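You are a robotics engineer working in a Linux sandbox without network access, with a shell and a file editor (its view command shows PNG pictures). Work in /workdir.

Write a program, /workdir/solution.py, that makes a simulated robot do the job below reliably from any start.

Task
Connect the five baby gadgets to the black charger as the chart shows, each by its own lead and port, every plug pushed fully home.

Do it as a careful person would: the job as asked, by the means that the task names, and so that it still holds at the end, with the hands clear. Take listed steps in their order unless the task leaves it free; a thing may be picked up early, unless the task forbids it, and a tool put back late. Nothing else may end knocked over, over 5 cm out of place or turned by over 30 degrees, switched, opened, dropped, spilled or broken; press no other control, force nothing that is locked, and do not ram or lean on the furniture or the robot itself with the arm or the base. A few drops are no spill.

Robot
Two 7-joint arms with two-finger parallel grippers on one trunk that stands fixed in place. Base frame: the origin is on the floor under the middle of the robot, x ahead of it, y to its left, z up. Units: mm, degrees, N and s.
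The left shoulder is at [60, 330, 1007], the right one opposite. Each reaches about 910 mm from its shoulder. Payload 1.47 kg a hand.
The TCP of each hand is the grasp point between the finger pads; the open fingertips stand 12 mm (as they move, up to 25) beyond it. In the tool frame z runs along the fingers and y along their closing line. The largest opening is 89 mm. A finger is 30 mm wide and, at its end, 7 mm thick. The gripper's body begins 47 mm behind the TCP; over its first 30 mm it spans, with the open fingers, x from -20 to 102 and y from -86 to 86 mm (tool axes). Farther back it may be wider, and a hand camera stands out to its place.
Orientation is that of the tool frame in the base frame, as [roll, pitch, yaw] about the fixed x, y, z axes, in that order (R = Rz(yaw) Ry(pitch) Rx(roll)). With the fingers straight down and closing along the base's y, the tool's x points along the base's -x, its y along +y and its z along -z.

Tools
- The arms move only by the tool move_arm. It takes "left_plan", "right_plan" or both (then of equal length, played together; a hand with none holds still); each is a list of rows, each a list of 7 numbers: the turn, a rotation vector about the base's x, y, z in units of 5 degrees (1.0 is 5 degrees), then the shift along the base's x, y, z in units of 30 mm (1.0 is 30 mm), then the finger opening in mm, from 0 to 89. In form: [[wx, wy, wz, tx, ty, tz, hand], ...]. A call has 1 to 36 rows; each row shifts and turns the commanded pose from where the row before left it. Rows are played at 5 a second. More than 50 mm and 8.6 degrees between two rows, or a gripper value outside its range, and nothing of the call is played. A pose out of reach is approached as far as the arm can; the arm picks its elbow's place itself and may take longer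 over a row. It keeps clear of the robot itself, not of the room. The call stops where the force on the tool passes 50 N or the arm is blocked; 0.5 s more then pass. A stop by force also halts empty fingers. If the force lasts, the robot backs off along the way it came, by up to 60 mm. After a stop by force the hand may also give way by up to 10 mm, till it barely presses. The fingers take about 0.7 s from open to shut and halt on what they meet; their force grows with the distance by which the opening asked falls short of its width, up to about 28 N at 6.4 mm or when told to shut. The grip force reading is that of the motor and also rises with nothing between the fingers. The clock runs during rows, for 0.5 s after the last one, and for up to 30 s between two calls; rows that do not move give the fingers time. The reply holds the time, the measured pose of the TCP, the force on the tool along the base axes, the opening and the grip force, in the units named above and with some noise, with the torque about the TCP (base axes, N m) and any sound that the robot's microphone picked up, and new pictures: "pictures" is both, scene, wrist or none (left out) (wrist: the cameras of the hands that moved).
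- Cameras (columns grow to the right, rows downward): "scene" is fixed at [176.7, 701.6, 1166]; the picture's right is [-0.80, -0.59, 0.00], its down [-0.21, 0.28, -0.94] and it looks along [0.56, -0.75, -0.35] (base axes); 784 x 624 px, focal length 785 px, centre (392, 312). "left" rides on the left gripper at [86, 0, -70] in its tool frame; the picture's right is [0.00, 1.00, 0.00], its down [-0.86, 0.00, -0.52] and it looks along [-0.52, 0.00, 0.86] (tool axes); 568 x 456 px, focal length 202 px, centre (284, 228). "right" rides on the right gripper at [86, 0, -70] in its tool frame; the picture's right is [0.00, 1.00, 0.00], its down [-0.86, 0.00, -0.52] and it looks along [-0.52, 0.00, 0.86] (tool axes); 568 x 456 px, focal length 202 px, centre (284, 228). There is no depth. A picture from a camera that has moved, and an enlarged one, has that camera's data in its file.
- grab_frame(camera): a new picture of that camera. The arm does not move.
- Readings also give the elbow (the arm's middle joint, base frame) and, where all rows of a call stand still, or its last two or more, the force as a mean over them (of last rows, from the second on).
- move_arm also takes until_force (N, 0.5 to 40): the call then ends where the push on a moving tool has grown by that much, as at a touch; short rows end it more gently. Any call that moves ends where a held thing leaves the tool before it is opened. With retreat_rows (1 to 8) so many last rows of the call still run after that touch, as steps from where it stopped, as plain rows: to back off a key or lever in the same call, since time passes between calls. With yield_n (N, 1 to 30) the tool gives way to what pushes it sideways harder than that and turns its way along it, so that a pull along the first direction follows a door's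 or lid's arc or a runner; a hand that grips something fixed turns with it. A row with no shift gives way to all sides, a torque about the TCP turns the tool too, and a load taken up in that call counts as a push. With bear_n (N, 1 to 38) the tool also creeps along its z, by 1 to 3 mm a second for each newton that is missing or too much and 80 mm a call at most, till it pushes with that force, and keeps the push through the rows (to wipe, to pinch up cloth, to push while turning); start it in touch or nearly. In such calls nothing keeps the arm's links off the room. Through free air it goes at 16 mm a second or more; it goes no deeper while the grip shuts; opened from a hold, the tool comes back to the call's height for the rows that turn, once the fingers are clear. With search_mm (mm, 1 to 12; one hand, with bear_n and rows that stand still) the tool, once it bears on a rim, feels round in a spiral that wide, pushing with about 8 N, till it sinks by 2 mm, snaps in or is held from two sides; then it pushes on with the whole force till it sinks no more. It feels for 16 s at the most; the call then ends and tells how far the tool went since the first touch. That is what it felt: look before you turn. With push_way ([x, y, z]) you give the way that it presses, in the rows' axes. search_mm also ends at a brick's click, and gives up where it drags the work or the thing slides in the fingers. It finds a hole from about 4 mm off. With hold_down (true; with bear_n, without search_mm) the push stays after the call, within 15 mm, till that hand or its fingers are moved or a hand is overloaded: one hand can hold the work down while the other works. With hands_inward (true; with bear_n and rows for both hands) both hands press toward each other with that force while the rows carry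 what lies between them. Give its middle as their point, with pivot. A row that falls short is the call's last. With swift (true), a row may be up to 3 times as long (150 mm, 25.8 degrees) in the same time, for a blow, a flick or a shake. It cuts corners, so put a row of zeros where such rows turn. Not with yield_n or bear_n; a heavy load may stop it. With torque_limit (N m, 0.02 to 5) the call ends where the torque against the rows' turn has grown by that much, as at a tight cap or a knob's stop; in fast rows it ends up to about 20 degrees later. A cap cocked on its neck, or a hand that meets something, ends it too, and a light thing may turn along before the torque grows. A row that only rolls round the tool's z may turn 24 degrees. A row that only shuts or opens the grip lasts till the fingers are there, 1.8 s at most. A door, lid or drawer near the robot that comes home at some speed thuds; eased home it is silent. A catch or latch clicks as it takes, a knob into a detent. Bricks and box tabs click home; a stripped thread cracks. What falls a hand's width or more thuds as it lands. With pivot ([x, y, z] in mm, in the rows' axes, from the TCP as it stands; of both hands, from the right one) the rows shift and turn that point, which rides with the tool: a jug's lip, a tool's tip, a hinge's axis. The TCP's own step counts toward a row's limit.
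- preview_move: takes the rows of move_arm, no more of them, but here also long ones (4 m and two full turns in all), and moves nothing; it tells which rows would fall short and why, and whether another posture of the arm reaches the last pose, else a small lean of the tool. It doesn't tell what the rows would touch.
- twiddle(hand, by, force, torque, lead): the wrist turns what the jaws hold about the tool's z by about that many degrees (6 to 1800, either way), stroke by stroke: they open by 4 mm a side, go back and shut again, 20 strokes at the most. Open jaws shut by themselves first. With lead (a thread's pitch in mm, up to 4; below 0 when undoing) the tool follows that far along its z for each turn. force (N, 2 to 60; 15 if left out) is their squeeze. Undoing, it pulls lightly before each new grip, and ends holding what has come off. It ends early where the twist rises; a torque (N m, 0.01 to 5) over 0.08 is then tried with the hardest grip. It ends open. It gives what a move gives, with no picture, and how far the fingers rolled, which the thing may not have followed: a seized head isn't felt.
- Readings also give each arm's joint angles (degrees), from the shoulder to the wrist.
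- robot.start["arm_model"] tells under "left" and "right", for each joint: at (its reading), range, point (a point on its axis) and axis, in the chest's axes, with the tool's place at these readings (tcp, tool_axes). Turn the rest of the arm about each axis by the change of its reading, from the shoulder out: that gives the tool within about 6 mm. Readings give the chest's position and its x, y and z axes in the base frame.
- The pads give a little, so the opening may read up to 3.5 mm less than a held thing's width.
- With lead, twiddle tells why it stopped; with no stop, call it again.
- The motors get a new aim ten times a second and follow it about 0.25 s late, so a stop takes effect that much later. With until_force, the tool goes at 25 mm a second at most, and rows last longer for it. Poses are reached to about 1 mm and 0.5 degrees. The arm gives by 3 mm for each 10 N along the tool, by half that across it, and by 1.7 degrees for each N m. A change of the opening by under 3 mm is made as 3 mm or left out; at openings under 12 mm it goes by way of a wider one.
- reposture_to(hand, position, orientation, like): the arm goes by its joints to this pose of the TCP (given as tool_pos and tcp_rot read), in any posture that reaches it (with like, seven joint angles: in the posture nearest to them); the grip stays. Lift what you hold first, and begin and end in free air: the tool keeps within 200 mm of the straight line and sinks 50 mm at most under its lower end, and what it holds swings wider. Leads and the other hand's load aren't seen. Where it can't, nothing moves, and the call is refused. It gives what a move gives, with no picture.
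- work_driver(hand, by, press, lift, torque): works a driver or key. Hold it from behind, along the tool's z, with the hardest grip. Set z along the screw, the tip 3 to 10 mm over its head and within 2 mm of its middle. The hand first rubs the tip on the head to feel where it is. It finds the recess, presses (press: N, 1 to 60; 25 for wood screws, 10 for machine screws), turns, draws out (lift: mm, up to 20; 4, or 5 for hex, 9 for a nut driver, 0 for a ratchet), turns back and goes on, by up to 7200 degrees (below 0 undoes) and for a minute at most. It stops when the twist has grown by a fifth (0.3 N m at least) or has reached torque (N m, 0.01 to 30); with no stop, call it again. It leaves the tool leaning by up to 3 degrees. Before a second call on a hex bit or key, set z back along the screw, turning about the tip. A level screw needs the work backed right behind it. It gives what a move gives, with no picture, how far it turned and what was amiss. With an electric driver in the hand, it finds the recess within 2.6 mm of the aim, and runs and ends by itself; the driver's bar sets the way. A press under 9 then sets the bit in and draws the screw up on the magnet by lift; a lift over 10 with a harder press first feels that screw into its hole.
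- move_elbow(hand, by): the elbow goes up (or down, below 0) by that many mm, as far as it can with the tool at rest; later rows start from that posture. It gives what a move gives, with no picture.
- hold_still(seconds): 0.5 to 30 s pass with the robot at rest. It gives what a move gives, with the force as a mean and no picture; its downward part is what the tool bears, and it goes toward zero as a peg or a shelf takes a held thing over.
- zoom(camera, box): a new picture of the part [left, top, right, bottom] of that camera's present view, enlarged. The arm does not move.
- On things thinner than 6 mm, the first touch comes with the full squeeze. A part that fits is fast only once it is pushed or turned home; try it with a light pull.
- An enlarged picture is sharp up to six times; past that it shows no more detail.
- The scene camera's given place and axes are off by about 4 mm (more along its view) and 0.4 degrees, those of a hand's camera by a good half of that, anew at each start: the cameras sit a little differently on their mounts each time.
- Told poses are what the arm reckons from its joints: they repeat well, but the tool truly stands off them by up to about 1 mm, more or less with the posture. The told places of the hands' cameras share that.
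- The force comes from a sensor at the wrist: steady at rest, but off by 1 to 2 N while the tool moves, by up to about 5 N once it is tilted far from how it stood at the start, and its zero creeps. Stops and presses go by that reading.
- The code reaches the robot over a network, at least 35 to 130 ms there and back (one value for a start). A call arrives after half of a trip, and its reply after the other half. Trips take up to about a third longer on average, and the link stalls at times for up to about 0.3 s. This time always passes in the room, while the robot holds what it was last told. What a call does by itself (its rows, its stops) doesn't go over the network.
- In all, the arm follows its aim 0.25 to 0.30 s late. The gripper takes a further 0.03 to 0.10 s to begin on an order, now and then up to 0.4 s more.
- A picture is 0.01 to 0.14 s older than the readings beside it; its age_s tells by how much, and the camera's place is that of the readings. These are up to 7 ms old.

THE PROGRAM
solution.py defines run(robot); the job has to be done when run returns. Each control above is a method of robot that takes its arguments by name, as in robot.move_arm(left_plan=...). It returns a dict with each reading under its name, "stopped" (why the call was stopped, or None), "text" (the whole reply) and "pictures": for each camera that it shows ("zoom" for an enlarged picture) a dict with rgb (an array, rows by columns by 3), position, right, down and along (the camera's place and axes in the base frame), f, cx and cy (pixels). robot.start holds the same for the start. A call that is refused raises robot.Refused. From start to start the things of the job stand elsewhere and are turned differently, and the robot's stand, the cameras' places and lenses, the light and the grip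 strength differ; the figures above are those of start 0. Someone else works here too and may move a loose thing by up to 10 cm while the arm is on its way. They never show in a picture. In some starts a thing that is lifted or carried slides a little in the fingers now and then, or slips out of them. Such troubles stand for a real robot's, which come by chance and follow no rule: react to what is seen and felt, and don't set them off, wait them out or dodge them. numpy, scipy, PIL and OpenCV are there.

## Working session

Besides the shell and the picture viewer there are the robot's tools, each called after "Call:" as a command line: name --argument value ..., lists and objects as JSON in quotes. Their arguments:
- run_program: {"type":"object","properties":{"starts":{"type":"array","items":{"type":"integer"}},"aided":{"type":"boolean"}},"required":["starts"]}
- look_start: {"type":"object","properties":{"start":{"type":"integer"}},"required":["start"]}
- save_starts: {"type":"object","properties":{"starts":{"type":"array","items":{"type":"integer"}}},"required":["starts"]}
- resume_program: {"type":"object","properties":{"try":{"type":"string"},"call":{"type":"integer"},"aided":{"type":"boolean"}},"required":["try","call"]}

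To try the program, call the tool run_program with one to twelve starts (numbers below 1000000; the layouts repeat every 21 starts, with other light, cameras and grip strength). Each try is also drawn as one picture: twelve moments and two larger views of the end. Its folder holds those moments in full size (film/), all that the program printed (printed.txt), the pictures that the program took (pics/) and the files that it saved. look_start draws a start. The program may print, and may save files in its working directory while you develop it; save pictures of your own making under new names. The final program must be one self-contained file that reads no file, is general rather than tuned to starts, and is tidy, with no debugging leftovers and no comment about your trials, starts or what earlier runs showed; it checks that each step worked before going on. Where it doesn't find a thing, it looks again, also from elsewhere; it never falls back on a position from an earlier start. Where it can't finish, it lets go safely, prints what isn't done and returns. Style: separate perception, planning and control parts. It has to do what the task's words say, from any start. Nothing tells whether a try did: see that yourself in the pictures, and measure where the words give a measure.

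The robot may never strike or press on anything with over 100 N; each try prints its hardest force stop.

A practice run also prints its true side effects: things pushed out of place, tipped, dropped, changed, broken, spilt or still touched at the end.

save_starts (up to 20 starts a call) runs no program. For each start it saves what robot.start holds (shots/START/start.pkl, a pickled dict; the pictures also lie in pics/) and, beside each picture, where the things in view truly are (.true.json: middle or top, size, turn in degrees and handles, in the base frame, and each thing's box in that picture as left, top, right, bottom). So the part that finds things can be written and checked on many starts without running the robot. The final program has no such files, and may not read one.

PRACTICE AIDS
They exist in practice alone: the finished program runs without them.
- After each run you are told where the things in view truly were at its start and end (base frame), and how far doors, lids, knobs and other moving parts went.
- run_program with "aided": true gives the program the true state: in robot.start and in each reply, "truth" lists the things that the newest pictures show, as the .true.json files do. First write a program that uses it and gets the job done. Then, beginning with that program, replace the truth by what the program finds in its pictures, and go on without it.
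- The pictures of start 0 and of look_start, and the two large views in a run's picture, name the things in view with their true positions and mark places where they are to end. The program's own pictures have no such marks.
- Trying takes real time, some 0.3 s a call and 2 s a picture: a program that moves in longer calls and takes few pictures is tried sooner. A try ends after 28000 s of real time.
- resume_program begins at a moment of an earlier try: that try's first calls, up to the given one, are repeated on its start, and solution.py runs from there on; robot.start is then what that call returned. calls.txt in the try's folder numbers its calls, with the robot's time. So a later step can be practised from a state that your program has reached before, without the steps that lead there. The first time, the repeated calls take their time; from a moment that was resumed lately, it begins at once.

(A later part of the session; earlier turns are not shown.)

```bash
cd /workdir; cat src/p2_scene.py
```

```text
# ---------------------------------------------------------------------------------------------
# Perception: leads and plugs
# ---------------------------------------------------------------------------------------------

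WOOD = np.float32([150, 126, 90])


@dataclass
class Sighting:
    """A plug as it lies on the table."""
    colour: str
    pose: np.ndarray
    breadth: float


class TableMap:
    """Where each lead lies, from above, at one cell a millimetre."""

    def __init__(self, views, table, low, high):
        self.table = table
        self.origin = np.array(low, float)
        xs, ys = np.meshgrid(np.arange(low[0], high[0]), np.arange(low[1], high[1]), indexing="ij")
        points = np.stack([xs, ys, np.full(xs.shape, table + 5.0)], axis=-1)
        distance = np.array([np.where(view.shows(points), view.depth(points) / view.focal
                                      * np.linalg.norm(points - view.eye, axis=-1), np.inf) for view in views])
        self.views, self.source = views, distance.argmin(axis=0)
        self.rgb = np.zeros((*xs.shape, 3), np.float32)
        for index, view in enumerate(views):
            part = (self.source == index) & np.isfinite(distance[index])
            if part.any():
                blur = max(0.5, 0.4 * view.focal / (view.eye[2] - table))
                colours = sample(view.smooth(blur), view.project(points))[part]
                self.rgb[part] = colours * WOOD / np.median(colours, axis=0)
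        self.masks = colour_masks(self.rgb)
        for colour, mask in self.masks.items():
            _, labels, stats, _ = cv2.connectedComponentsWithStats(mask.astype(np.uint8))
            self.masks[colour] = mask & (stats[:, cv2.CC_STAT_AREA] > 20)[labels]

    def points(self, colour):
        return np.argwhere(self.masks[colour]) + self.origin

    def cord_near(self, colour, point):
        """The middle and the yaw of the piece of bare cord next to a point; None if there is none."""
        points = self.points(colour)
        distances = np.linalg.norm(points - point, axis=1)
        if distances.min(initial=np.inf) > 15:
            return None
        piece = points[np.linalg.norm(points - points[distances.argmin()], axis=1) < 15]
        if len(piece) < 40:
            return None
        spread, axes = np.linalg.eigh(np.cov(piece.T))
        return (piece.mean(axis=0), np.degrees(np.arctan2(axes[1, 1], axes[0, 1]))) if spread[0] < 7 else None

    def shadows(self, sighting, point):
        """Whether the sighting is where a thing held up at that point shows in the map."""
        return any(np.linalg.norm(view.on_plane(view.project(point), 2, self.table + 5)[:2] - sighting.pose[:2]) < 18
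                   for view in self.views if view.shows(point))

    def shows(self, colour, point):
        """Whether any of the pictures has that colour at a point of the room."""
        return any(colour_masks(sample(view.smooth(1.5), view.project(point)[None, None]), 0.8)[colour].any()
                   for view in self.views if view.shows(point))

    def cover(self, mask, centre, yaw, along, across):
        """The share of a rectangle, given in axes at centre turned by yaw, that the mask covers."""
        u, v = np.meshgrid(np.arange(*along), np.arange(*across))
        cells = transform(frame(*centre, 0, yaw), np.stack([u, v, 0 * u], axis=-1))[..., :2] - self.origin
        return float(cv2.remap(mask.astype(np.float32), cells[..., 1].astype(np.float32),
                               cells[..., 0].astype(np.float32), cv2.INTER_LINEAR).mean())

    def plugs(self, colour):
        """Every plug of that colour: a stout patch with a cord at one end."""
        mask = self.masks[colour]
        others = np.any([m for c, m in self.masks.items() if c != colour], axis=0)
        bridged = cv2.morphologyEx(mask.astype(np.uint8), cv2.MORPH_CLOSE, disc(15)) > 0
        solid = cv2.morphologyEx((mask | (bridged & others)).astype(np.uint8), cv2.MORPH_CLOSE, disc(3))
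        for contour in cv2.findContours(solid, cv2.RETR_CCOMP, cv2.CHAIN_APPROX_SIMPLE)[0]:
            if cv2.contourArea(contour) < 450:
                cv2.drawContours(solid, [contour], -1, 1, -1)
        count, labels, stats, _ = cv2.connectedComponentsWithStats(cv2.morphologyEx(solid, cv2.MORPH_OPEN, disc(11)))
        found = []
        for label in range(1, count):
            if not 200 < stats[label, cv2.CC_STAT_AREA] < 1300:
                continue
            cells = np.argwhere(labels == label)
            spread, axes = np.linalg.eigh(np.cov(cells.T))
            centre = cells.mean(axis=0) + self.origin
            yaw = np.degrees(np.arctan2(axes[1, 1], axes[0, 1]))
            half = np.sqrt(3 * spread[1])
            if self.cover(solid, centre, yaw, (half + 4, half + 22), (-7, 8)) > \
                    self.cover(solid, centre, yaw, (-half - 22, -half - 4), (-7, 8)):
                yaw += 180
            pose = np.array([*centre, self.table + PLUG_THICKNESS / 2, unwrap(yaw, 0), 0, 0])
            found.append(Sighting(colour, pose, np.sqrt(12 * spread[0])))
        return found


def table_height(left, right):
    """The level at which the leads in two pictures, taken side by side, fall on one another."""
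    masks = [colour_masks(view.smooth(0.6)) for view in (left, right)]
    levels = np.arange(right.eye[2] - 520, right.eye[2] - 200)
    agreement = np.zeros(len(levels))
    for colour in LEAD_COLOURS:
        stout = [cv2.GaussianBlur(mask[colour].astype(np.float32), (0, 0), 2.0) ** 2 for mask in masks]
        rows, columns = np.nonzero(stout[0] > 0.1)
        pixels = np.column_stack([columns, rows])[None] + 0.5
        for index, level in enumerate(levels if len(rows) else ()):
            points = left.on_plane(pixels, 2, level)
            agreement[index] += np.sum(stout[0][rows, columns] * right.shows(points)
                                       * sample(stout[1], right.project(points)))
    return levels[agreement.argmax()] - PLUG_THICKNESS / 2 if agreement.max() > 20 else None


def fit_lying_plug(views, sighting, sizes):
    """The shape and exact pose of a plug near the sighting, and how well the pictures bear it out."""
    images = [colour_field(view, sighting.colour) for view in views]
    x, y, z, yaw, _, _ = sighting.pose
    fits = []
    for shape in (Shape(size, on_side) for size in sizes for on_side in (False, True)):
        resting = (x, y, z + (shape.height - PLUG_THICKNESS) / 2, yaw, 0, 0)
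        fits.append((shape, *fit_outline(plug_outline(shape), views, images, resting,
                                         (8, 8, 1.5, 15, 3, 6), (5, 3, 2, 1.2, 0.8))))
    note("  fits", *[f"{u:.2f} {s.size[0]}{int(s.on_side)} {p.round(1).tolist()}" for s, p, u in sorted(fits, key=lambda fit: -fit[2])[:2]])  #DEV
    return max(fits, key=lambda fit: fit[2] - 0.05 * fit[0].on_side)


def fit_held_plug(view, colour, shape, expected, square):
    """A gripped plug's pose in the hand, and how well the picture bears it out."""
    views, images = [view.from_hand()], [colour_field(view, colour)]
    fits = []
    for nod, spread in ((0, 2), (8, 5), (-8, 5), (16, 5), (-16, 5)):
        fits.append(fit_outline(held_outline(shape), views, images, shifted(expected, tilt=nod),
                                (1, 0.05, 1, 0.1, spread, 1 if square else 6), (3, 1.5, 1, 0.7)))
        if fits[-1][1] > 0.85:
            break
    return max(fits, key=lambda fit: fit[1])


def lies_across(view, colour, shape, pose):
    """Whether another lead hides part of a plug, and so lies on top of it."""
    corners = np.array([(x, y, z) for x in (-0.4, 0.6) for y in (-0.35, 0.35) for z in (0, 0.4)])
    corners = transform(frame(*pose), corners * (PLUG_LENGTH, shape.width, shape.height))
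    inside = np.zeros(view.rgb.shape[:2], np.uint8)
    cv2.fillConvexPoly(inside, cv2.convexHull(view.project(corners).astype(np.int32)), 1)
    others = np.any([mask for c, mask in colour_masks(view.smooth(1.5)).items() if c != colour], axis=0)
    return others[inside > 0].sum() > 0.06 * inside.sum()


# ---------------------------------------------------------------------------------------------
# Perception: sockets, labels and the chart
# ---------------------------------------------------------------------------------------------

@dataclass(eq=False)
class Socket:
    position: np.ndarray
    kind: str
    label: np.ndarray = None


def dark_spots(view, table):
    """Small dark patches on a plain ground that would be the size of a socket at its height."""
    value = view.smooth(0.7).max(axis=2)
    scale = view.focal / (view.eye[2] - table) / 1.25
    ground = cv2.morphologyEx(value, cv2.MORPH_CLOSE, np.ones((int(11 * scale) | 1,) * 2, np.uint8))
    darkness = 1 - value / np.maximum(ground, 1)
    dark = ((darkness > 0.4) & (ground > 50)).astype(np.uint8)
    count, labels, stats, centres = cv2.connectedComponentsWithStats(dark)
    spots = []
    for label in range(1, count):
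        left, top, wide, high, area = stats[label]
        point = view.on_plane(centres[label] + 0.5, 2, table + SOCKET_HEIGHT)
        scale = view.focal / max(view.depth(point), 1)
        rim = int(2.5 * scale) + 2
        if min(left, top) < rim or left + wide + rim > value.shape[1] or top + high + rim > value.shape[0]:
            continue
        if not (4.5 < wide / scale < 17 and 1.2 < high / scale < 10 and area > 0.5 * wide * high):
            continue
        box = np.s_[top - rim:top + high + rim, left - rim:left + wide + rim]
        own = (labels[box] == label).astype(np.uint8)
        ring = cv2.dilate(own, disc(2 * rim)) > cv2.dilate(own, disc(rim))
        if np.mean(darkness[box][ring] > 0.3) < 0.04:
            spots.append((centres[label] + 0.5, point, wide / scale, high / scale))
    return spots


def find_sockets(views, table):
    """The sockets that two or more of the views agree on, from the robot's left to its right."""
    spots = [(view, *spot) for view in views for spot in dark_spots(view, table)]
    sockets = []
    while spots:
        near = [np.linalg.norm(spot[2] - spots[0][2]) < 10 for spot in spots]
        group = [spot for spot, close in zip(spots, near) if close]
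        spots = [spot for spot, close in zip(spots, near) if not close]
        if np.ptp([spot[0].eye[1] for spot in group]) < 50:
            continue
        position = triangulate([spot[:2] for spot in group])
        if abs(position[2] - table - SOCKET_HEIGHT) > 7:
            continue
        view, _, _, wide, high = min(group, key=lambda spot: abs(spot[0].eye[1] - position[1]))
        kind = "round" if wide < 1.65 * high else "port" if wide > 11.3 else "flat"
        sockets.append(Socket(position, kind, face_text(view, position)))
    return sorted(sockets, key=lambda socket: -socket.position[1])


def refine_socket(view, socket, yaw):
    """The socket's exact place on its gadget's face, or None if the picture doesn't show it near there."""
    image = darkness_field(view)
    fits = []
    for up, aside in product((0, -4, -8), (0, 4, -4, 8, -8, 12, -12)):
        expected = (*(socket.position + (0, aside, up)), yaw, 0, 0)
        fits.append(fit_outline(socket_outline(socket.kind), [view], [image], expected,
                                (0.05, 3, 2, 0.05, 0.05, 0.05), (2.5, 1.5, 0.8, 0.6)))
        if fits[-1][1] > 0.85:
            break
    pose, support = max(fits, key=lambda fit: fit[1])
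    note("  socket", len(fits), pose[:3] - socket.position, support)  #DEV
    # Its height can't have changed: if it seems lower, then the gadget stands nearer.
    height = np.clip(pose[2], socket.position[2] - 1.5, socket.position[2] + 1.5)
    return view.on_plane(view.project(pose[:3]), 2, height) if support > 0.6 else None


def ink_of(picture):
    """How strongly each pixel belongs to dark writing."""
    grey = picture.max(axis=2)
    return 1 - grey / np.maximum(cv2.morphologyEx(grey, cv2.MORPH_CLOSE, np.ones((15, 15), np.uint8)), 1)


def cropped_word(ink):
    strokes = np.abs(np.diff(ink, axis=1)).sum(axis=1)
    rows = np.flatnonzero(strokes >= 0.45 * strokes.max())
    peaks = ink[rows[0]:rows[-1] + 1].max(axis=0)
    columns = np.flatnonzero(peaks >= 0.55 * np.percentile(peaks, 80))
    return ink[max(rows[0] - 4, 0):rows[-1] + 5, columns[0]:columns[-1] + 1]


def face_text(view, position):
    """The strip of a gadget's face that bears its name."""
    across, up = np.meshgrid(np.arange(48, -48, -0.3), np.arange(34, 9, -0.3))
    return ink_of(sample(view.smooth(0.5), view.project(position + np.stack([0 * up, across, up], axis=-1))))


def word_likeness(word, strip):
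    """How well a word from the chart matches somewhere on a strip, at whatever size."""
    scores = [0.0]
    for width in np.arange(0.6, 0.92, 0.008) * strip.shape[1]:
        for stretch in (0.85, 1.0, 1.15):
            height = min(stretch * width * word.shape[0] / word.shape[1], strip.shape[0])
            template = cv2.resize(word, (int(width), max(int(height), 1)))
            scores.append(cv2.matchTemplate(strip, template, cv2.TM_CCOEFF_NORMED).max())
    return max(scores)


def white_balanced(rgb):
    """The picture, with the bright half of its middle made neutral."""
    rows, columns, _ = np.array(rgb.shape) // 3
    middle = rgb[rows:-rows, columns:-columns].reshape(-1, 3)
    return rgb * 200 / np.median(middle[middle.min(axis=1) >= np.median(middle.min(axis=1))], axis=0)


def chart_bars(rgb):
    """(colour, pixels) of the leads that are drawn on the chart, one below the other; None if unclear."""
    hue, saturation, value = cv2.split(cv2.cvtColor(rgb.astype(np.float32) / 255, cv2.COLOR_RGB2HSV))
    paper = (saturation < 0.33) & (value > 0.47)
    _, labels, stats, _ = cv2.connectedComponentsWithStats(np.uint8((saturation > 0.34) & (value > 0.25)))
    bars = []
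    for label in np.flatnonzero((stats[:, 2] > 50) & (stats[:, 2] > 4 * stats[:, 3])):
        own = (labels == label).astype(np.uint8)
        if label and paper[cv2.dilate(own, disc(9)) > cv2.dilate(own, disc(5))].mean() > 0.8:
            bars.append(label)
    if len(bars) < len(LEAD_COLOURS):
        return None
    spans = stats[bars][:, (0, 2)]
    bars = np.array(bars)[np.argsort(np.abs(spans - np.median(spans, axis=0)).sum(axis=1))[:len(LEAD_COLOURS)]]
    mismatch = np.array([[np.median(np.abs(unwrap(hue[labels == bar], middle) - middle)) for bar in bars]
                         for middle, _, _ in LEAD_COLOURS.values()])
    rows, columns = linear_sum_assignment(mismatch)
    if mismatch[rows, columns].max() > 30:
        return None
    return [(colour, np.argwhere(labels == bar)[:, ::-1] + 0.5) for colour, bar in zip(LEAD_COLOURS, bars[columns])]


def read_chart(view):
    """The chart's rows from the top: each lead's colour and its gadget's name. None if unclear."""
    rgb = white_balanced(view.smooth(0.6))
    bars = []
    for colour, pixels in chart_bars(rgb) or ():
        first, last = pixels[:, 0].min(), pixels[:, 0].max()
        ends = [(end, pixels[np.abs(pixels[:, 0] - end) < 0.08 * (last - first), 1].mean()) for end in (last, first)]
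        bars.append((colour, ends))
    if not bars:
        return None
    # The hand cameras ride upside down, so the chart's top row is the picture's lowest.
    bars.sort(key=lambda bar: -bar[1][0][1])
    flat = np.float32([(end, 0.27 * row) for row in range(len(bars)) for end in (0, 1)])
    seen = np.float32([end for _, ends in bars for end in ends])
    homography, _ = cv2.findHomography(flat, seen)
    if homography is None or np.abs(cv2.perspectiveTransform(flat[None], homography) - seen).max() > 4:
        return None
    rows = []
    for row, (colour, _) in enumerate(bars):
        patch = np.stack(np.meshgrid(np.arange(1.03, 2.09, 0.004), 0.27 * row + np.arange(-0.15, 0.06, 0.004)), -1)
        rows.append((colour, cropped_word(ink_of(sample(rgb, cv2.perspectiveTransform(patch, homography))))))
    return rows
```

```bash
cd /workdir; cat src/p3_planning.py
```

```text
# ---------------------------------------------------------------------------------------------
# Planning: what goes where, and in which order
# ---------------------------------------------------------------------------------------------

CHARGER_HEIGHT = 74.0
GADGET_HEIGHT = 165.0
# A depth is a distance in front of the row of sockets.
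TABLE_DEPTH = 200.0
HANGING_DEPTH = 80.0
BEND_DEPTH = 130.0
MOST_DRAGS = 9


@dataclass(eq=False)
class Connection:
    """One plug and the socket that it belongs in."""
    colour: str
    size: str
    socket: Socket
    home: bool = False
    snapped: bool = False
    tries: int = 0

    def __str__(self):
        return f"{self.size} {self.colour} plug"

    @property
    def seat(self):
        """Where the middle of the plug is once it is home."""
        return self.socket.position - (PLUG_LENGTH / 2, 0, 0)


@dataclass(eq=False)
class Lead:
    """A lead with its two connections, the places at which taking hold of it has failed, and
    (place, size) of the plugs that have been looked at closely."""
    colour: str
    ends: tuple
    length: float = 250.0
    drags: int = 0
    bad_places: list = field(default_factory=list)
    known_sizes: list = field(default_factory=list)

    def __str__(self):
        return f"{self.colour} lead"

    def other(self, end):
        return self.ends[self.ends[0] is end]

    @property
    def tether(self):
        """How far the loose plug can lie from the bend of the cord that leaves the other one's socket."""
        return np.sqrt((self.length - 57) ** 2 - (BEND_DEPTH - PLUG_LENGTH / 2) ** 2)

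    def loop(self):
        """How the cord will lie once both plugs are home."""
        first, last = (end.seat[:2] for end in self.ends)
        share = np.linspace(0, 1, 80)[:, None]
        weights = (1 - share) ** (3, 2, 1, 0) * share ** (0, 1, 2, 3) * (1, 3, 3, 1)
        bows = [weights @ [first, first - (out, 0), last - (out, 0), last] for out in range(100, 260, 10)]
        return min(bows, key=lambda bow: abs(np.linalg.norm(np.diff(bow, axis=0), axis=1).sum() + 8 - self.length))


@dataclass
class Bench:
    """The table's height and the row of sockets, from the robot's left to its right."""
    table: float
    sockets: list

    @property
    def ports(self):
        return [socket for socket in self.sockets if socket.kind == "port"]

    @property
    def gadgets(self):
        return [socket for socket in self.sockets if socket.kind != "port"]

    @property
    def middle(self):
        return (self.sockets[0].position[1] + self.sockets[-1].position[1]) / 2

    @property
    def line(self):
        """Slope and offset of the line along which most of the fronts stand."""
        x, y, _ = np.transpose([socket.position for socket in self.gadgets])
        slope = np.median([(x[i] - x[k]) / (y[i] - y[k]) for i in range(len(x)) for k in range(i)])
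        return slope, np.median(x - slope * y)

    @property
    def yaw(self):
        return -np.degrees(np.arctan(self.line[0]))

    @property
    def standing_out(self):
        return [socket for socket in self.sockets if np.polyval(self.line, socket.position[1]) - socket.position[0] > 2.5]

    def slide(self, socket, y):
        """Takes over that a socket has moved along the row, and with a port the whole charger."""
        shift = (0, y - socket.position[1], 0)
        for moved in self.ports if socket.kind == "port" else [socket]:
            moved.position = moved.position + shift

    def relocate(self, sockets, found):
        """Takes over what was found for these sockets; tells whether each of them was among it."""
        costs = np.array([[np.sum(((old.position - new.position) * (1, 1, 30)) ** 2)
                           + 1e6 * ((old.kind == "port") != (new.kind == "port")) for new in found] for old in sockets])
        rows, columns = linear_sum_assignment(costs.reshape(len(sockets), len(found)))
        if len(rows) < len(sockets) or np.any(costs[rows, columns] > 120 ** 2):
            return False
        shifts = [found[column].position - old.position for old, column in zip(sockets, columns) if old.kind == "port"]
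        for port in self.ports if shifts else ():
            port.position = port.position + np.mean(shifts, axis=0)
        for old, column in zip(sockets, columns):
            old.position, old.kind, old.label = found[column].position, found[column].kind, found[column].label
        return True

    def face(self, y):
        """How far ahead the fronts of the gadgets stand."""
        x, ys, _ = np.transpose([socket.position for socket in self.sockets[::-1]])
        return np.interp(y, ys, x)

    def depth(self, points):
        return self.face(points[..., 1]) - points[..., 0]

    def clearance(self, points):
        """The least distance by which points stay in front of the gadgets or above them."""
        over_charger = np.abs(points[:, 1] - self.ports[2].position[1]) < 3 * PORT_PITCH - 6
        top = self.table + np.where(over_charger, CHARGER_HEIGHT, GADGET_HEIGHT)
        return np.maximum(self.depth(points), points[:, 2] - top).min()


def assign_sockets(chart, bench):
    """The leads with the sockets that the chart gives them; None if its names can't be told apart."""
    likeness = np.array([[word_likeness(word, socket.label) for socket in bench.gadgets] for _, word in chart])
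    rows, columns = linear_sum_assignment(-likeness)
    note("likeness", columns, (100 * likeness[rows, columns]).round())  #DEV
    if np.sort(likeness[rows, columns])[1] < 0.6:
        return None
    return [Lead(colour, (Connection(colour, "large", port), Connection(colour, "small", bench.gadgets[column])))
            for (colour, _), port, column in zip(chart, bench.ports, columns)]


def match_plugs(lead, table_map):
    """{open connection: sighting} for a lead's loose plugs; reopens a connection whose plug has come out."""
    seen = [sighting for sighting in table_map.plugs(lead.colour)
            if not any(end.home and table_map.shadows(sighting, end.seat) for end in lead.ends)]
    for end in lead.ends:
        if end.home and not table_map.shows(lead.colour, end.seat): note("  not seen at home", end)  #DEV
        if end.home and len(seen) > sum(not e.home for e in lead.ends) and not table_map.shows(lead.colour, end.seat):
            distances = [np.linalg.norm(sighting.pose[:2] - end.seat[:2]) for sighting in seen]
            # A plug that has snapped in takes its gadget along sooner than it comes out.
            end.home = end.snapped and min(distances) < 80
            if end.home:
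                del seen[np.argmin(distances)]
    waiting = [end for end in lead.ends if not end.home]

    def mismatch(end, sighting):
        sizes = [size for place, size in lead.known_sizes if np.linalg.norm(place - sighting.pose[:2]) < 15]
        width = PLUG_WIDTH[sizes[-1]] if sizes else sighting.breadth - 0.5
        return (width - PLUG_WIDTH[end.size]) ** 2 + 0.005 * abs(sighting.pose[1] - end.seat[1])

    costs = np.array([[mismatch(end, sighting) for sighting in seen] for end in waiting], float)
    matched = {waiting[row]: seen[column]
               for row, column in zip(*linear_sum_assignment(costs.reshape(len(waiting), len(seen))))}
    if len(matched) == 2:
        first, second = (sighting.pose[:2] for sighting in matched.values())
        lead.length = max(lead.length, np.linalg.norm(first - second))
    return matched


def plug_places(lead, sightings, table_map):
    """Where a lead's loose plugs lie. One that is hidden is put at the far end of its cord, a bad place."""
    places = {end: sightings[end].pose[:2] for end in lead.ends if end in sightings}
    cord = table_map.points(lead.colour)
    for end in lead.ends:
        if not end.home and end not in places and len(cord):
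            other = lead.other(end)
            places[end] = cord[np.linalg.norm(cord - places.get(other, other.seat[:2]), axis=1).argmax()]
            lead.bad_places.append(places[end])
            note("  hidden", end, places[end])  #DEV
    return places


def nearness(places, points, margin):
    """1 for places within the margin of any of the points, and 0 for those well beyond it."""
    if len(points) == 0:
        return np.zeros(places.shape[:-1])
    return np.exp(-(np.maximum(cKDTree(points).query(places)[0] - margin, 0) / 11) ** 2)


def ramp(value, start, width):
    return np.maximum((value - start) / width, 0)


def hanging_leg(connection):
    """Points under the part of a plugged-in cord that doesn't rest on the table."""
    return connection.socket.position[:2] - np.outer(np.arange(0, HANGING_DEPTH, 5), (1, 0))


def bend(connection):
    return connection.socket.position[:2] - (BEND_DEPTH, 0)


@dataclass
class Obstacle:
    """A lead as it is in the way of the others: (points, margin, weight) parts, and its loop if closed."""
    parts: list
    loop: np.ndarray = None

    def crowding(self, places):
        return np.max([weight * nearness(places, points, margin) for points, margin, weight in self.parts], axis=0)

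    def encloses(self, places):
        x, y = self.loop[np.argsort(self.loop[:, 1])].T
        return places[..., 0] > np.interp(places[..., 1], y, x, left=np.inf, right=np.inf) - 6

    def snag(self, places, anchors, goal):
        """How badly a cord from places to anchors, lying under the loop, would wrap it on the way to goal."""
        if self.loop is None:
            return 0.0
        cords = np.linspace(places, anchors + 0 * places, 16)
        doubled_back = (cords[..., 1] - goal[1]) * np.sign(places[:, 1] - goal[1])
        passed = self.encloses(cords) & (np.abs(cords[..., 1] - goal[1]) < np.abs(places[:, 1] - goal[1]) + 1)
        return np.minimum(ramp(np.max(doubled_back * passed, axis=0), 10, 60), 1.2)


@dataclass
class Drag:
    """Taking a lead by its cord, at grip, and shifting it."""
    lead: Lead
    grip: np.ndarray
    shift: np.ndarray


class Forecast:
    """Finds the order of the leads in which their loops bury and snag the later ones least.

    places holds where the plug of each open connection lies. A trouble of 1 is about a failed try.
    """

    def __init__(self, leads, places, table_map, bench):
        self.places, self.table_map, self.bench = places, table_map, bench
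        self.open = [lead for lead in leads if any(end in places for end in lead.ends)]
        self.now = {lead: self.as_it_lies(lead) for lead in leads}
        self.closed = {lead: Obstacle([(lead.loop(), 16, 1.0), *((hanging_leg(end), 20, 1.5) for end in lead.ends)],
                                      lead.loop()) for lead in self.open}
        self.troubles = {lead: self.trouble(lead, {end: places[end][None] for end in lead.ends if end in places})
                         for lead in self.open}
        self.totals = {order: sum(self.least(lead, order[:index]) for index, lead in enumerate(order))
                       for order in permutations(self.open)}
        self.order = min(self.totals, key=self.totals.get)
        note("order", *[f"{lead.colour[0]}:" + "/".join(f"{e.size[0]}{v[0]:.1f}" for e, v in self.troubles[lead](self.order[:i]).items()) for i, lead in enumerate(self.order)])  #DEV

    def as_it_lies(self, lead):
        home = [end for end in lead.ends if end.home]
        cord = self.table_map.points(lead.colour)
        cord = cord[self.bench.depth(cord) > HANGING_DEPTH - 20] if len(home) == 2 else cord
        parts = [(cord, 14, 1.0) if home else (cord, 11, 0.35),
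                 ([self.places[end] for end in lead.ends if end in self.places], 25, 1.0),
                 *((hanging_leg(end), 20, 1.5) for end in home)]
        return Obstacle(parts, lead.loop() if len(home) == 2 else None)

    def remoteness(self, places):
        """The trouble of places at the table's edge or too far aside for the cameras."""
        return (ramp(self.bench.depth(places), TABLE_DEPTH - 15, 15)
                + ramp(np.abs(places[:, 1] - self.bench.middle), 470, 40))

    def awkwardness(self, lead, places):
        """The trouble of taking hold at places, whatever the other leads do."""
        depth = self.bench.depth(places)
        return (np.minimum(ramp(-depth, -44, 12), 1.5) + ramp(-depth, -64, 150) + self.remoteness(places)
                + sum(0.7 * nearness(places, [bad], 12) for bad in lead.bad_places))

    def trouble(self, lead, places):
        """For candidate places of a lead's loose plugs: a function that, given the leads that are closed
        before it, tells the trouble of beginning with either end."""
        others = [other for other in self.now if other is not lead]
        own, by_other = {}, {}
        for first, place in places.items():
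            second = lead.other(first)
            picks = [(first, place, places.get(second, bend(second)))]
            own[first] = 0.0
            if second in places:
                offset = places[second] - bend(first)
                distance = np.linalg.norm(offset, axis=1)
                trailed = bend(first) + offset * np.minimum(lead.tether / distance, 1)[:, None]
                picks.append((second, trailed, bend(first)))
                # A slack cord pushes the loose plug about, and a taut one trails it past the others.
                own[first] = (np.minimum(ramp(lead.tether - distance, 25, 110), 0.7)
                              + ramp(distance, lead.tether, 1000))
            own[first] += sum(self.awkwardness(lead, at) for _, at, _ in picks)
            for other in others:
                by_other[first, other] = [
                    sum(obstacle.crowding(at) + obstacle.snag(at, anchor, end.seat) for end, at, anchor in picks)
                    for obstacle in (self.now[other], self.closed.get(other, self.now[other]))]
        delay = 0.3 * any(end.home for end in lead.ends)
        return lambda before: {first: own[first] + delay * len(before)
                               + sum(by_other[first, other][other in before] for other in others) for first in places}

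    def least(self, lead, before):
        return min(self.troubles[lead](before).values())[0]

    def drags(self, lead):
        """The grips and shifts of all drags of a lead, their own trouble, and where they leave its plugs."""
        loose = [end for end in lead.ends if end in self.places]
        cord = self.table_map.points(lead.colour)
        cord = cord[np.unique(cord // 16, axis=0, return_index=True)[1]]
        to_plug = cKDTree([self.places[end] for end in loose]).query(cord)[0]
        cord = cord[(to_plug > 40) & (to_plug < 190)]
        steps = np.array([(x, y) for x in range(-90, 91, 15) for y in range(-200, 201, 20) if np.hypot(x, y) > 25])
        grips, shifts = np.repeat(cord, len(steps), axis=0), np.tile(steps, (len(cord), 1))
        goals = grips + shifts
        others = [obstacle for other, obstacle in self.now.items() if other is not lead]
        legs = [point for other in self.now for end in other.ends if end.home for point in hanging_leg(end)]
        effort = (0.4 + 0.2 * lead.drags + 0.001 * np.linalg.norm(shifts, axis=1) + self.awkwardness(lead, grips)
                  + self.awkwardness(lead, goals) + 1.5 * nearness(np.linspace(grips, goals, 8), legs, 20).max(axis=0)
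                  + ramp(-self.bench.depth(grips), -56, 12)
                  + sum(2 * obstacle.crowding(grips) + 0.5 * obstacle.crowding(goals) for obstacle in others))
        places = {}
        for end in lead.ends:
            if end in loose:
                piece = np.linalg.norm(self.places[end] - grips, axis=1)
                offset = self.places[end] - goals
                distance = np.maximum(np.linalg.norm(offset, axis=1), 1)
                trailed = goals + offset * np.minimum(piece / distance, 1)[:, None]
                # A short piece of cord is stiff enough to push its plug along; a long one bows.
                places[end] = np.where(piece[:, None] < 90, self.places[end] + shifts, trailed)
                effort += (piece >= 90) * ramp(piece - distance, 30, 120) + self.remoteness(places[end])
                effort += 0.5 * sum(obstacle.crowding(places[end]) for obstacle in others)
            elif end.home:
                piece = lead.length - np.linalg.norm(self.places[loose[0]] - grips, axis=1)
                effort += ramp(np.linalg.norm(goals - end.seat[:2], axis=1) - piece, -55, 15)
        return grips, shifts, effort, places

    def next_action(self):
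        """The connection to make next, or a drag that is better done first."""
        first = self.troubles[self.order[0]](())
        best, action = self.totals[self.order], min(first, key=lambda end: first[end][0])
        for lead in self.open:
            if lead.drags >= MOST_DRAGS:
                continue
            rest = {}
            for order, total in self.totals.items():
                before = frozenset(order[:order.index(lead)])
                rest[before] = min(rest.get(before, np.inf), total - self.least(lead, before))
            grips, shifts, effort, places = self.drags(lead)
            if len(grips) == 0:
                continue
            trouble = self.trouble(lead, places)
            totals = effort + np.min([cost + value for before, cost in rest.items()
                                      for value in trouble(before).values()], axis=0)
            index = totals.argmin()
            if totals[index] < best:
                note("  better", lead, grips[index], shifts[index], round(effort[index], 2), round(best, 2), round(totals[index], 2))  #DEV
                best, action = totals[index], Drag(lead, grips[index], shifts[index])
        return action


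# ---------------------------------------------------------------------------------------------
# Planning: grasps and paths
# ---------------------------------------------------------------------------------------------

SHOULDER = np.array([60.0, 330.0])
WRIST_BEHIND_HAND = 245.0
WRIST_REACH = 715.0
# The hand leans back from the gadgets, which are taller than the charger.
GRASP_TILT = {"large": 4.0, "small": 12.0}
PLUG_STICKS_OUT = 4.5
CARRY_HEIGHT = 82.0
STAND_OFF = 30.0


@dataclass
class Grasp:
    pose: np.ndarray
    opening: float
    cost: float
    over_cord: bool


def raised(pose, by):
    """The pose, lifted the way that the hand leans sideways."""
    return shifted(pose, *(by * frame(yaw=pose[3], roll=pose[5])[:3, 2]))


def hand_hull(pose, opening):
    """The outermost points of a hand."""
    half = opening / 2
    profile = [(15, half + 7, -FINGER_REACH), (15, half + 18, 20), (12, half + 28, 28), (12, half + 37, 35),
               (12, 0.5 * half + 50, 38), (12, 0.6 * half + 57, 41), (20, 53, 47), (20, 53, 110)]
    points = [(fore * x, side * y, z) for x, y, z in profile for fore in (1, -1) for side in (1, -1)]
    points += [(x, side * 20, z) for x, z in ((58, 80), (-108, 63)) for side in (1, -1)]
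    return transform(frame(*pose), points)


def pose_around(plug, opening, tilt, lean, floor):
    """The hand's pose with the plug between its fingers and their lowest corner at floor."""
    front = transform(frame(tilt=tilt), (FINGER_HALF_WIDTH, 0, -FINGER_REACH))
    leaning = frame(*plug[:4], 0, lean)
    pose = pose_of(leaning @ frame(PLUG_LENGTH / 2 - PLUG_STICKS_OUT - front[0], 0, -front[2], tilt=tilt), plug[3])
    return raised(pose, (floor - hand_hull(pose, opening)[:, 2].min()) / leaning[2, 2])


def plan_grasp(thing, width, tilt, bench, cords=(), plugs=()):
    """The best way to put the fingers round a plug or a cord of that width; None if there is no room.

    cords and plugs are points on those of the other leads.
    """
    def under_fingers(points, opening):
        x, y = ((np.reshape(points, (-1, 2)) - thing[:2]) @ frame(yaw=thing[3])[:2, :2]).T
        middle = PLUG_LENGTH / 2 - PLUG_STICKS_OUT - FINGER_HALF_WIDTH
        return np.sum((np.abs(x - middle) < FINGER_HALF_WIDTH + 1) & (np.abs(y) < opening / 2 + FINGER_THICKNESS + 1))

    options = []
    for lean in (0, 4, -4, 8, -8, 12, -12, 16, -16):
        for play in (12, 8, 5):
            opening = width + play + 6 * abs(np.sin(np.radians(lean)))
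            pose = pose_around(thing, opening, tilt, lean, bench.table)
            if bench.clearance(hand_hull(pose, opening)) > 2.5 and under_fingers(plugs, opening) < 12:
                covered = under_fingers(cords, opening)
                cost = 0.5 * (abs(lean) + np.sqrt(covered) + under_fingers(plugs, opening)) + 0.2 * (12 - play)
                options.append(Grasp(pose, opening, cost, covered > 25))
    return min(options, key=lambda grasp: grasp.cost, default=None)


def other_leads(table_map, colour):
    """Points on the cords, and points on the plugs, of all leads but this one."""
    others = [other for other in LEAD_COLOURS if other != colour]
    plugs = [transform(frame(*plug.pose), (x, y, 0))[:2] for other in others for plug in table_map.plugs(other)
             for x in range(-14, 22) for y in np.arange(1 - plug.breadth / 2, plug.breadth / 2)]
    return np.concatenate([table_map.points(other) for other in others]), plugs


def plan_cord_grasp(table_map, colour, point, heading, bench):
    """The grasp of a lead's bare cord next to a point, with about that yaw; None if there is none."""
    piece = table_map.cord_near(colour, point)
    if piece is None:
        return None
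    cord = np.array([*piece[0], bench.table + CORD_THICKNESS / 2, unwrap(piece[1], heading, 180), 0, 0])
    return plan_grasp(cord, CORD_THICKNESS, 0, bench, *other_leads(table_map, colour))


def drag_goal(pose, shift, bench):
    """The pose, shifted as far as the gadgets leave room, with the fingertips above the loose plugs."""
    goal = shifted(pose, *shift, PLUG_THICKNESS + 2)
    return shifted(goal, x=min(bench.clearance(hand_hull(goal, CORD_THICKNESS + 12)) - 3, 0))


def rolling_paths(plug, bench):
    """The ways in which the fingertips can take a plug that stands on its side and lay it on its broad face."""
    def rolled(yaw, angle, height):
        start = pose_around(shifted(plug, yaw=yaw), PLUG_THICKNESS, 0, 0, bench.table + 7.5)
        hand = np.linalg.inv(frame(*plug[:4])) @ frame(*start)
        pose = pose_of(frame(*plug[:4], 0, angle) @ hand, start[3])
        return shifted(pose, z=bench.table + height - hand_hull(pose, PLUG_THICKNESS + 8)[:, 2].min())

    # It is turned farther than needed at first, so that the whole lead turns over with it.
    steps = ((0, 150), (0, 7.5), (0, 25), (45, 22), (80, 14), (54, 14), (54, -3))
    paths = [[rolled(yaw, way * angle, height) for angle, height in steps] for yaw in (0, 180) for way in (1, -1)]
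    return [path for path in paths if min(bench.clearance(hand_hull(pose, PLUG_THICKNESS + 12)) for pose in path) > 2.5]


def plug_in_socket(position, yaw, gap):
    """The frame of a plug that is lined up with a socket, with that gap before its body."""
    return frame(*position, yaw) @ frame(-PLUG_LENGTH / 2 - gap)


def unwound_yaw(lead, connection, yaw):
    """The plug's yaw, counted so that turning it to zero lays its cord in a plain bow."""
    return unwrap(yaw, 45 * np.sign(connection.seat[1] - lead.other(connection).seat[1]))


def strain(side, pose):
    """How hard an arm finds a pose: 0 where it is easy, about 1 and more at its limits."""
    wrist = transform(frame(*pose), (0, 0, WRIST_BEHIND_HAND))[:2] - SHOULDER * [1, side]
    last_joint = side * (pose[3] - np.degrees(np.arctan2(wrist[1], wrist[0]))) - 180
    return max(np.linalg.norm(wrist) - WRIST_REACH + 50, 0) / 50 + max(abs(last_joint) - 170, 0) / 40


def ways_to_reach(paths):
    """(side, path) for the paths with whole turns added to their yaw, the easiest first."""
    ways = [(side, [shifted(pose, yaw=turn) for pose in path])
            for path in paths for side in (1, -1) for turn in (-360, 0, 360)]
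    costs = [np.mean([strain(side, pose) - 3e-5 * side * pose[1] for pose in path]) for side, path in ways]
    return [ways[index] for index in np.argsort(costs, kind="stable") if costs[index] < 2]


def carry_path(start, goal, bench):
    """From near the table up, over what is plugged in already, and down to the goal."""
    def above(pose):
        return np.array([min(pose[0], bench.face(pose[1]) - 80), pose[1], bench.table + CARRY_HEIGHT, *pose[3:]])

    return [above(start), above(goal), goal]


def clear_spot(y, cords, bench):
    """A place for a plug in front of the row, at about y and away from these points on cords."""
    offsets = np.array([(x, aside) for x in range(-50, 31, 10) for aside in range(-60, 61, 10)])
    places = offsets + (bench.face(y) - 105, y)
    costs = nearness(places, cords, 18) + 0.004 * np.linalg.norm(offsets, axis=1)
    return places[costs.argmin()]


def moving_path(plug, grasp, goals, bench):
    """Roughly the whole way of a hand, from high above a lying plug to where that plug has the goal frames."""
    hand = np.linalg.inv(frame(*plug)) @ frame(*grasp.pose)
    poses = [pose_of(goal @ hand, plug[3] / 2) for goal in goals]
    return [raised(grasp.pose, 170), grasp.pose, *carry_path(grasp.pose, poses[0], bench), *poses[1:]]


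def connecting_path(plug, grasp, socket, bench):
    goals = [plug_in_socket(socket.position, bench.yaw, gap) for gap in (STAND_OFF + 10, -4)]
    return moving_path(plug, grasp, goals, bench)


def staging_poses(plug, socket, cords, bench):
    """Where a plug can be laid down on the way to its socket, the farthest along first."""
    poses = []
    for way, turn in ((1, 1), (1, 0.6), (1, 0.3), (1, 0), (0.5, 0.6), (0.5, 0)):
        spot = clear_spot(plug[1] + way * (socket.position[1] - plug[1]), cords, bench)
        poses.append(np.array([*spot, plug[2], (1 - turn) * plug[3], 0, 0]))
    return poses
```

```bash
cd /workdir; cat src/p4_control.py
```

```text
# ---------------------------------------------------------------------------------------------
# Control
# ---------------------------------------------------------------------------------------------

# The most that a row shifts and turns.
BRISK, CAREFUL, SLOW, CREEP = (42, 8.2), (24, 7), (5, 3), (2, 1)
ROUGH_PREVIEW = (120, 45)
ROWS_PER_CALL = 36
# N for each mm that the arm is held back, along a plug and across it.
STIFFNESS_ALONG, STIFFNESS_ACROSS = 2.2, 4.0
# A harder push makes a plug slide in the fingers.
HARDEST_GRIPPED_PUSH = 32.0
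HARDEST_SHOVE = 43.0
# A harder pull on a cord moves the things that it is wound round or plugged into.
HARDEST_TUG = 4.0
# Aside and up from where a socket seems to be.
PROBES = ((0, 0), (0, 0.7), (0, -0.7), (0.8, 0.3), (-0.8, 0.3), (0, 1.5), (0, -1.5), (1.6, 0), (-1.6, 0))


def rows_between(start, end, opening, count):
    frames = [frame(*pose) for pose in np.linspace(start, end, count + 1)]
    return [[*(Rotation.from_matrix(b[:3, :3] @ a[:3, :3].T).as_rotvec(degrees=True) / 5).tolist(),
             *((b[:3, 3] - a[:3, 3]) / 30).tolist(), float(opening)] for a, b in zip(frames, frames[1:])]


def row_count(start, end, pace):
    change = np.subtract(end, start)
    return int(max(1, np.ceil(np.linalg.norm(change[:3]) / pace[0]), np.ceil(np.abs(change[3:]).sum() / pace[1])))


def play(plans, **options):
    """Plays the rows of {arm: rows} together, in as many calls as they take."""
    robot = next(iter(plans)).robot
    for first in range(0, max(map(len, plans.values())), ROWS_PER_CALL):
        parts = {f"{arm.name}_plan": rows[first:first + ROWS_PER_CALL] for arm, rows in plans.items()}
        try:
            reply = robot.move_arm(**parts, **options)
        except robot.Refused as refusal:
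            raise Setback(f"a move was refused ({refusal})") from refusal
        for arm in plans:
            arm.reply = reply
            arm.heard_snap |= "snap" in reply["text"]
        if reply["stopped"]:
            break


def move_together(goals, settle=0):
    """Moves each arm of {arm: pose} at once; gives the arms that did not arrive."""
    count = max(row_count(arm.pose, goal, BRISK) for arm, goal in goals.items())
    play({arm: rows_between(arm.pose, goal, arm.opening, count) + arm.still_rows(settle) for arm, goal in goals.items()})
    return [arm for arm, goal in goals.items() if not arm.arrived(goal)]


class Arm:
    """One arm with its gripper and camera. Its pose is the one that it was last told to hold."""

    def __init__(self, robot, name):
        self.robot, self.name = robot, name
        self.side = 1 if name == "left" else -1
        self.correction = np.eye(4)
        self.opening = WIDE_OPEN
        self.reply = robot.start
        self.heard_snap = False
        self.table_touches = []
        self.pose = np.zeros(6)
        self.take_bearing()

    def read(self, quantity):
        return np.array(self.reply[f"{self.name}_{quantity}"], float)

    def measured(self, near_yaw):
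        matrix = frame(*self.read("tool_pos"))
        matrix[:3, :3] = Rotation.from_euler("xyz", self.read("tcp_rot"), degrees=True).as_matrix() @ TOOL_TO_HAND
        return pose_of(matrix, near_yaw)

    def take_bearing(self):
        """Sets the pose from the readings, with the yaw counted as the last joint is wound."""
        self.pose = self.measured(self.side * (self.read("joint angles")[6] + 180))

    @property
    def width(self):
        return float(self.read("grip_width"))

    @property
    def is_contorted(self):
        first, second, third = self.read("joint angles")[:3]
        return second < 0 or max(abs(first), abs(third)) > 100

    def rows(self, path, pace):
        return [row for start, end in zip([self.pose, *path], path)
                for row in rows_between(start, end, self.opening, row_count(start, end, pace))]

    def still_rows(self, count):
        return [[0.0] * 6 + [float(self.opening)]] * count

    def ran_to(self, goal):
        """Takes over the outcome of rows that lead to the goal; tells whether all were played."""
        if self.reply["stopped"]:
            self.take_bearing()
            return False
        self.pose = np.array(goal, float)
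        return True

    def arrived(self, goal, within=15):
        """As ran_to, for a hand in free air, whose readings then set the reckoned pose right."""
        error = self.measured(goal[3]) - goal
        if self.reply["stopped"] or np.abs(error).max() > 2.5: note("  short", self.name, np.array(goal), error, str(self.reply["stopped"])[:90], self.read("ft_force"), self.read("joint angles"))  #DEV
        if not self.ran_to(goal):
            return False
        self.pose += error * (1.0 if np.abs(error).max() > 2 else 0.5)
        return np.abs(error[:3]).max() < within and np.abs(error[3:]).max() < max(6, 0.4 * within)

    def move(self, *path, pace=BRISK, opening=None, settle=0, within=15):
        """Moves through free air."""
        self.opening = self.opening if opening is None else opening
        for _ in range(2):
            play({self: self.rows(path, pace) + self.still_rows(settle)})
            if self.arrived(path[-1], within):
                return
            # The robot also stops when empty fingers part from a thing that both of them touched.
            if "held thing" not in str(self.reply["stopped"]):
                break
        raise Setback(f"the {self.name} hand did not get where it should")

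    def press(self, *path, pace=SLOW):
        """Moves where something may hold the hand back by a few millimetres."""
        play({self: self.rows(path, pace)})
        if not self.ran_to(path[-1]):
            note("  press stopped", self.reply["stopped"])  #DEV
            raise Setback(f"the {self.name} hand was stopped")

    def feel(self, *path, force, pace):
        """Moves along the path till something pushes back; tells whether anything did."""
        play({self: self.rows(path, pace)}, until_force=force)
        return not self.ran_to(path[-1])

    def carry(self, *path):
        """Moves what the hand holds along the path, and gives way if its lead catches on anything."""
        width = self.width
        for waypoint in path:
            start = self.pose
            for last in (False, True):
                caught = self.feel(waypoint, force=HARDEST_TUG, pace=CAREFUL)
                if caught: note("  carry stopped", self.pose, self.read("ft_force"), self.width, self.reply["stopped"])  #DEV
                if self.width < 0.6 * width:
                    raise Setback("it slipped out of the fingers")
                if not caught:
                    break
                if last:
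                    back = start - self.pose
                    self.press(self.pose + back * min(30 / max(np.linalg.norm(back[:3]), 1), 1))
                    raise Setback("its lead caught on something")

    def grip(self, opening):
        self.opening = opening
        play({self: self.still_rows(2)})

    def close(self, width):
        """Shuts the fingers on a thing of that width; a leaning hand sinks so that they stay low."""
        lower = shifted(self.pose, z=-(self.opening - width) / 2 * abs(np.sin(np.radians(self.pose[5]))))
        self.opening = 0
        self.press(self.pose, lower, lower)

    def land(self, grasp, spare_cords):
        """Lowers the open fingers on either side of a plug or a cord till they touch the table.

        With spare_cords they then rise above any cord that they would otherwise jam as they close.
        """
        self.move(raised(grasp.pose, 30), opening=grasp.opening, pace=CAREFUL)
        self.move(raised(grasp.pose, 16), pace=CAREFUL, within=3)
        touched = self.feel(raised(grasp.pose, -4), force=3, pace=CREEP)
        floor = np.median([0.5, *self.table_touches])
        height = self.read("tool_pos")[2] - grasp.pose[2] if touched else floor
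        note("  touch", touched, height, floor, self.read("ft_force"), grasp)  #DEV
        if height > floor + CORD_THICKNESS + 1.5:
            raise Setback("the fingers came down on something")
        if not grasp.over_cord and height < floor + 2.5:
            self.table_touches.append(height)
        if grasp.over_cord and spare_cords:
            height = max(height, floor + CORD_THICKNESS - 0.3)
        self.press(shifted(grasp.pose, z=height + 0.5), pace=CREEP)

    def can_follow(self, *path):
        try:
            text = self.robot.preview_move(**{f"{self.name}_plan": self.rows(path, ROUGH_PREVIEW)})["text"]
        except self.robot.Refused as refusal:
            note("  preview refused", refusal)  #DEV
            return False
        if "fall short" in text: note("  preview", self.name, text[:260])  #DEV
        return "fall short" not in text

    def reposture(self, pose):
        """Goes to the pose by the joints, into the plain posture with the elbow up; tells whether it could."""
        hand = frame(*pose)
        wrist = transform(hand, (0, 0, WRIST_BEHIND_HAND))[:2] - SHOULDER * [1, self.side]
        inward = -self.side * np.degrees(np.arctan2(wrist[1], wrist[0]))
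        like = [inward + 10, 20, -10, 105, 0, 55, np.clip(self.side * pose[3] + inward - 180, -170, 170)]
        orientation = Rotation.from_matrix(hand[:3, :3] @ TOOL_TO_HAND).as_euler("xyz", degrees=True)
        try:
            self.reply = self.robot.reposture_to(hand=self.name, position=[float(v) for v in pose[:3]],
                                                 orientation=orientation.tolist(), like=[float(v) for v in like])
        except self.robot.Refused as refusal:
            note("  reposture refused", refusal)  #DEV
            return False
        note("  reposture", self.name, self.read("joint angles"), self.reply["t"])  #DEV
        self.take_bearing()
        return True

    def look(self, point=None, zoom=1.0):
        """A picture from the hand's camera, enlarged about a point of the room."""
        if point is None:
            picture = self.robot.grab_frame(camera=self.name)["pictures"][self.name]
        else:
            whole = self.robot.start["pictures"][self.name]
            camera = frame(*self.pose) @ self.correction @ CAMERA_MOUNT
            middle = View(None, camera, None, whole["f"], np.array([whole["cx"], whole["cy"]])).project(point)
            half = PICTURE_SIZE / zoom / 2
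            middle = np.clip(middle, half, PICTURE_SIZE - half)
            box = [int(round(edge)) for edge in (*(middle - half), *(middle + half))]
            picture = self.robot.zoom(camera=self.name, box=box)["pictures"]["zoom"]
        return View.from_picture(picture, self.correction)


class Hold:
    """A plug between an arm's fingers."""

    def __init__(self, arm, colour, shape, in_hand):
        self.arm, self.colour, self.shape, self.in_hand = arm, colour, shape, in_hand

    @property
    def plug(self):
        return pose_of(frame(*self.arm.pose) @ frame(*self.in_hand), self.arm.pose[3])

    @property
    def fingertip(self):
        """The fingers' front corner, in the plug's frame."""
        return transform(np.linalg.inv(frame(*self.in_hand)), (FINGER_HALF_WIDTH, 0, -FINGER_REACH))

    @property
    def sticks_out(self):
        """How far the plug's body stands out ahead of the fingers."""
        return PLUG_LENGTH / 2 - self.fingertip[0]

    @property
    def is_sound(self):
        """Whether the plug sits well enough in the fingers to be pushed home."""
        lean = -self.in_hand[4] - GRASP_TILT[self.shape.size]
        return 1.5 < self.sticks_out < 12 and self.in_hand[2] > -FINGER_REACH - 3.5 and -5 < lean < 14

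    def hand_for(self, plug_frame, near_yaw):
        return pose_of(plug_frame @ np.linalg.inv(frame(*self.in_hand)), near_yaw)

    def measure(self, view):
        """Finds the plug's pose in the hand from a picture; tells whether that is clear and about as before."""
        excess = self.arm.width - self.shape.width
        if not -1.5 < excess < 3:
            note("  width", self.arm.width)  #DEV
            raise Setback("the fingers are not closed on the plug alone")
        square = excess < 0.3
        expected = self.in_hand * (1, 0, 1, 0, 1, not square)
        self.in_hand, support = fit_held_plug(view, self.colour, self.shape, expected, square)
        note("  held", self.arm.width, "was", expected, "is", self.in_hand, support); dump("held", view=view, colour=self.colour, shape=self.shape, was=expected, pose=self.in_hand, width=self.arm.width)  #DEV
        if support < 0.35:
            raise Setback("the plug can't be made out between the fingers")
        return support > 0.75 and np.linalg.norm((self.in_hand - expected)[:3]) < 1.8


class Insertion:
    """Pushes a held plug into the socket ahead of it, in steps that give way to the sides."""

    def __init__(self, hold, tip_length):
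        self.hold, self.arm, self.tip_length = hold, hold.arm, tip_length
        self.unloaded = self.arm.read("ft_force")
        self.rim = None
        self.arm.heard_snap = False

    @property
    def push(self):
        return self.unloaded[0] - self.arm.read("ft_force")[0]

    @property
    def side_load(self):
        return self.arm.read("ft_force")[1:] - self.unloaded[1:]

    @property
    def progress(self):
        return self.arm.read("tool_pos")[0]

    def step(self, ahead):
        load = self.side_load * (self.push > 1.5)
        give = np.sign(load) * np.clip((np.abs(load) - 0.7) / STIFFNESS_ACROSS, 0, 1)
        self.arm.press(shifted(self.arm.pose, ahead, *give))
        self.trace.append(f"{self.progress % 100:.1f}/{self.push:.0f}/{self.side_load[0]:.0f},{self.side_load[1]:.0f}" + "*" * self.arm.heard_snap)  #DEV

    def advance(self, force, travel):
        """Steps on till the push has that force, the hand has gone that far or the plug snaps in."""
        end = self.progress + travel
        self.trace = []  #DEV
        for _ in range(30):
            if self.push > force or self.progress > end or self.arm.heard_snap:
                break
            self.step(2.2)
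        note("  adv", force, *self.trace); self.trace = []  #DEV

    def ease(self, force):
        """Takes the strain out of the arm, but for that push."""
        self.arm.press(shifted(self.arm.measured(self.arm.pose[3]), x=force / STIFFNESS_ALONG))
        self.trace.append(f"e{self.progress % 100:.1f}/{self.push:.0f}/{self.side_load[0]:.0f},{self.side_load[1]:.0f}")  #DEV

    def find_opening(self):
        """Sets the tip on the socket, here and there round the aim; tells whether it has sunk in."""
        aim = self.arm.pose
        for aside, up in PROBES:
            if aside or up:
                note("  feel", aside, up)  #DEV
                self.ease(0)
                self.arm.press(shifted(aim, y=aside, z=up), shifted(aim, y=aside, z=up))
            self.advance(1.5, 14)
            self.rim = self.progress
            self.advance(12, 1.0)
            if self.progress > self.rim + 0.8 or self.arm.heard_snap:
                return True
        return False

    def push_on(self, force, travel):
        """Pushes till the plug snaps in and goes no farther; tells whether it did."""
        self.advance(force, travel)
        for _ in range(4 * self.arm.heard_snap):
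            before = self.progress
            if self.push < force + 3:
                self.step(1.8)
            if self.progress - before < 0.3:
                break
        self.ease(1)
        note("  push", self.arm.heard_snap, "", *self.trace, self.arm.width)  #DEV
        return self.arm.heard_snap

    def is_stuck(self):
        """Whether a light pull finds the plug held by the socket."""
        self.ease(-5)
        stuck = self.push < -1.5
        self.ease(0)
        note("  stuck", stuck, *self.trace)  #DEV
        return stuck

    def regrip(self):
        """Lets a plug that is part of the way in line up with its socket; tells whether it is held again."""
        arm, width = self.arm, self.hold.shape.width
        arm.grip(width + 6)
        arm.press(shifted(arm.pose, x=min(self.rim + 0.5 * self.tip_length - arm.pose[0], 0)))
        arm.grip(0)
        note("  again", arm.width)  #DEV
        return arm.width > width - 2

    def shove(self):
        """Lets go of a plug that is part of the way in, and pushes it on from behind."""
        arm = self.arm
        arm.grip(arm.width + 8)
        arm.press(shifted(arm.pose, x=-PLUG_LENGTH - 9, z=-1 - self.hold.fingertip[2]))
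        arm.grip(SLEEVE_THICKNESS + 2)
        return self.push_on(HARDEST_SHOVE, 30)

    def run(self):
        """Pushes the plug in; tells whether the socket has it now. Only a snap says that it is fully home."""
        if not self.find_opening():
            return False
        if self.push_on(HARDEST_GRIPPED_PUSH, self.tip_length + 20):
            return True
        if not self.is_stuck():
            return False
        for _ in range(3):
            if not self.regrip():
                raise Setback("it came out of its socket")
            if self.push_on(HARDEST_GRIPPED_PUSH, self.tip_length + 20):
                return True
        self.shove()
        return True
```

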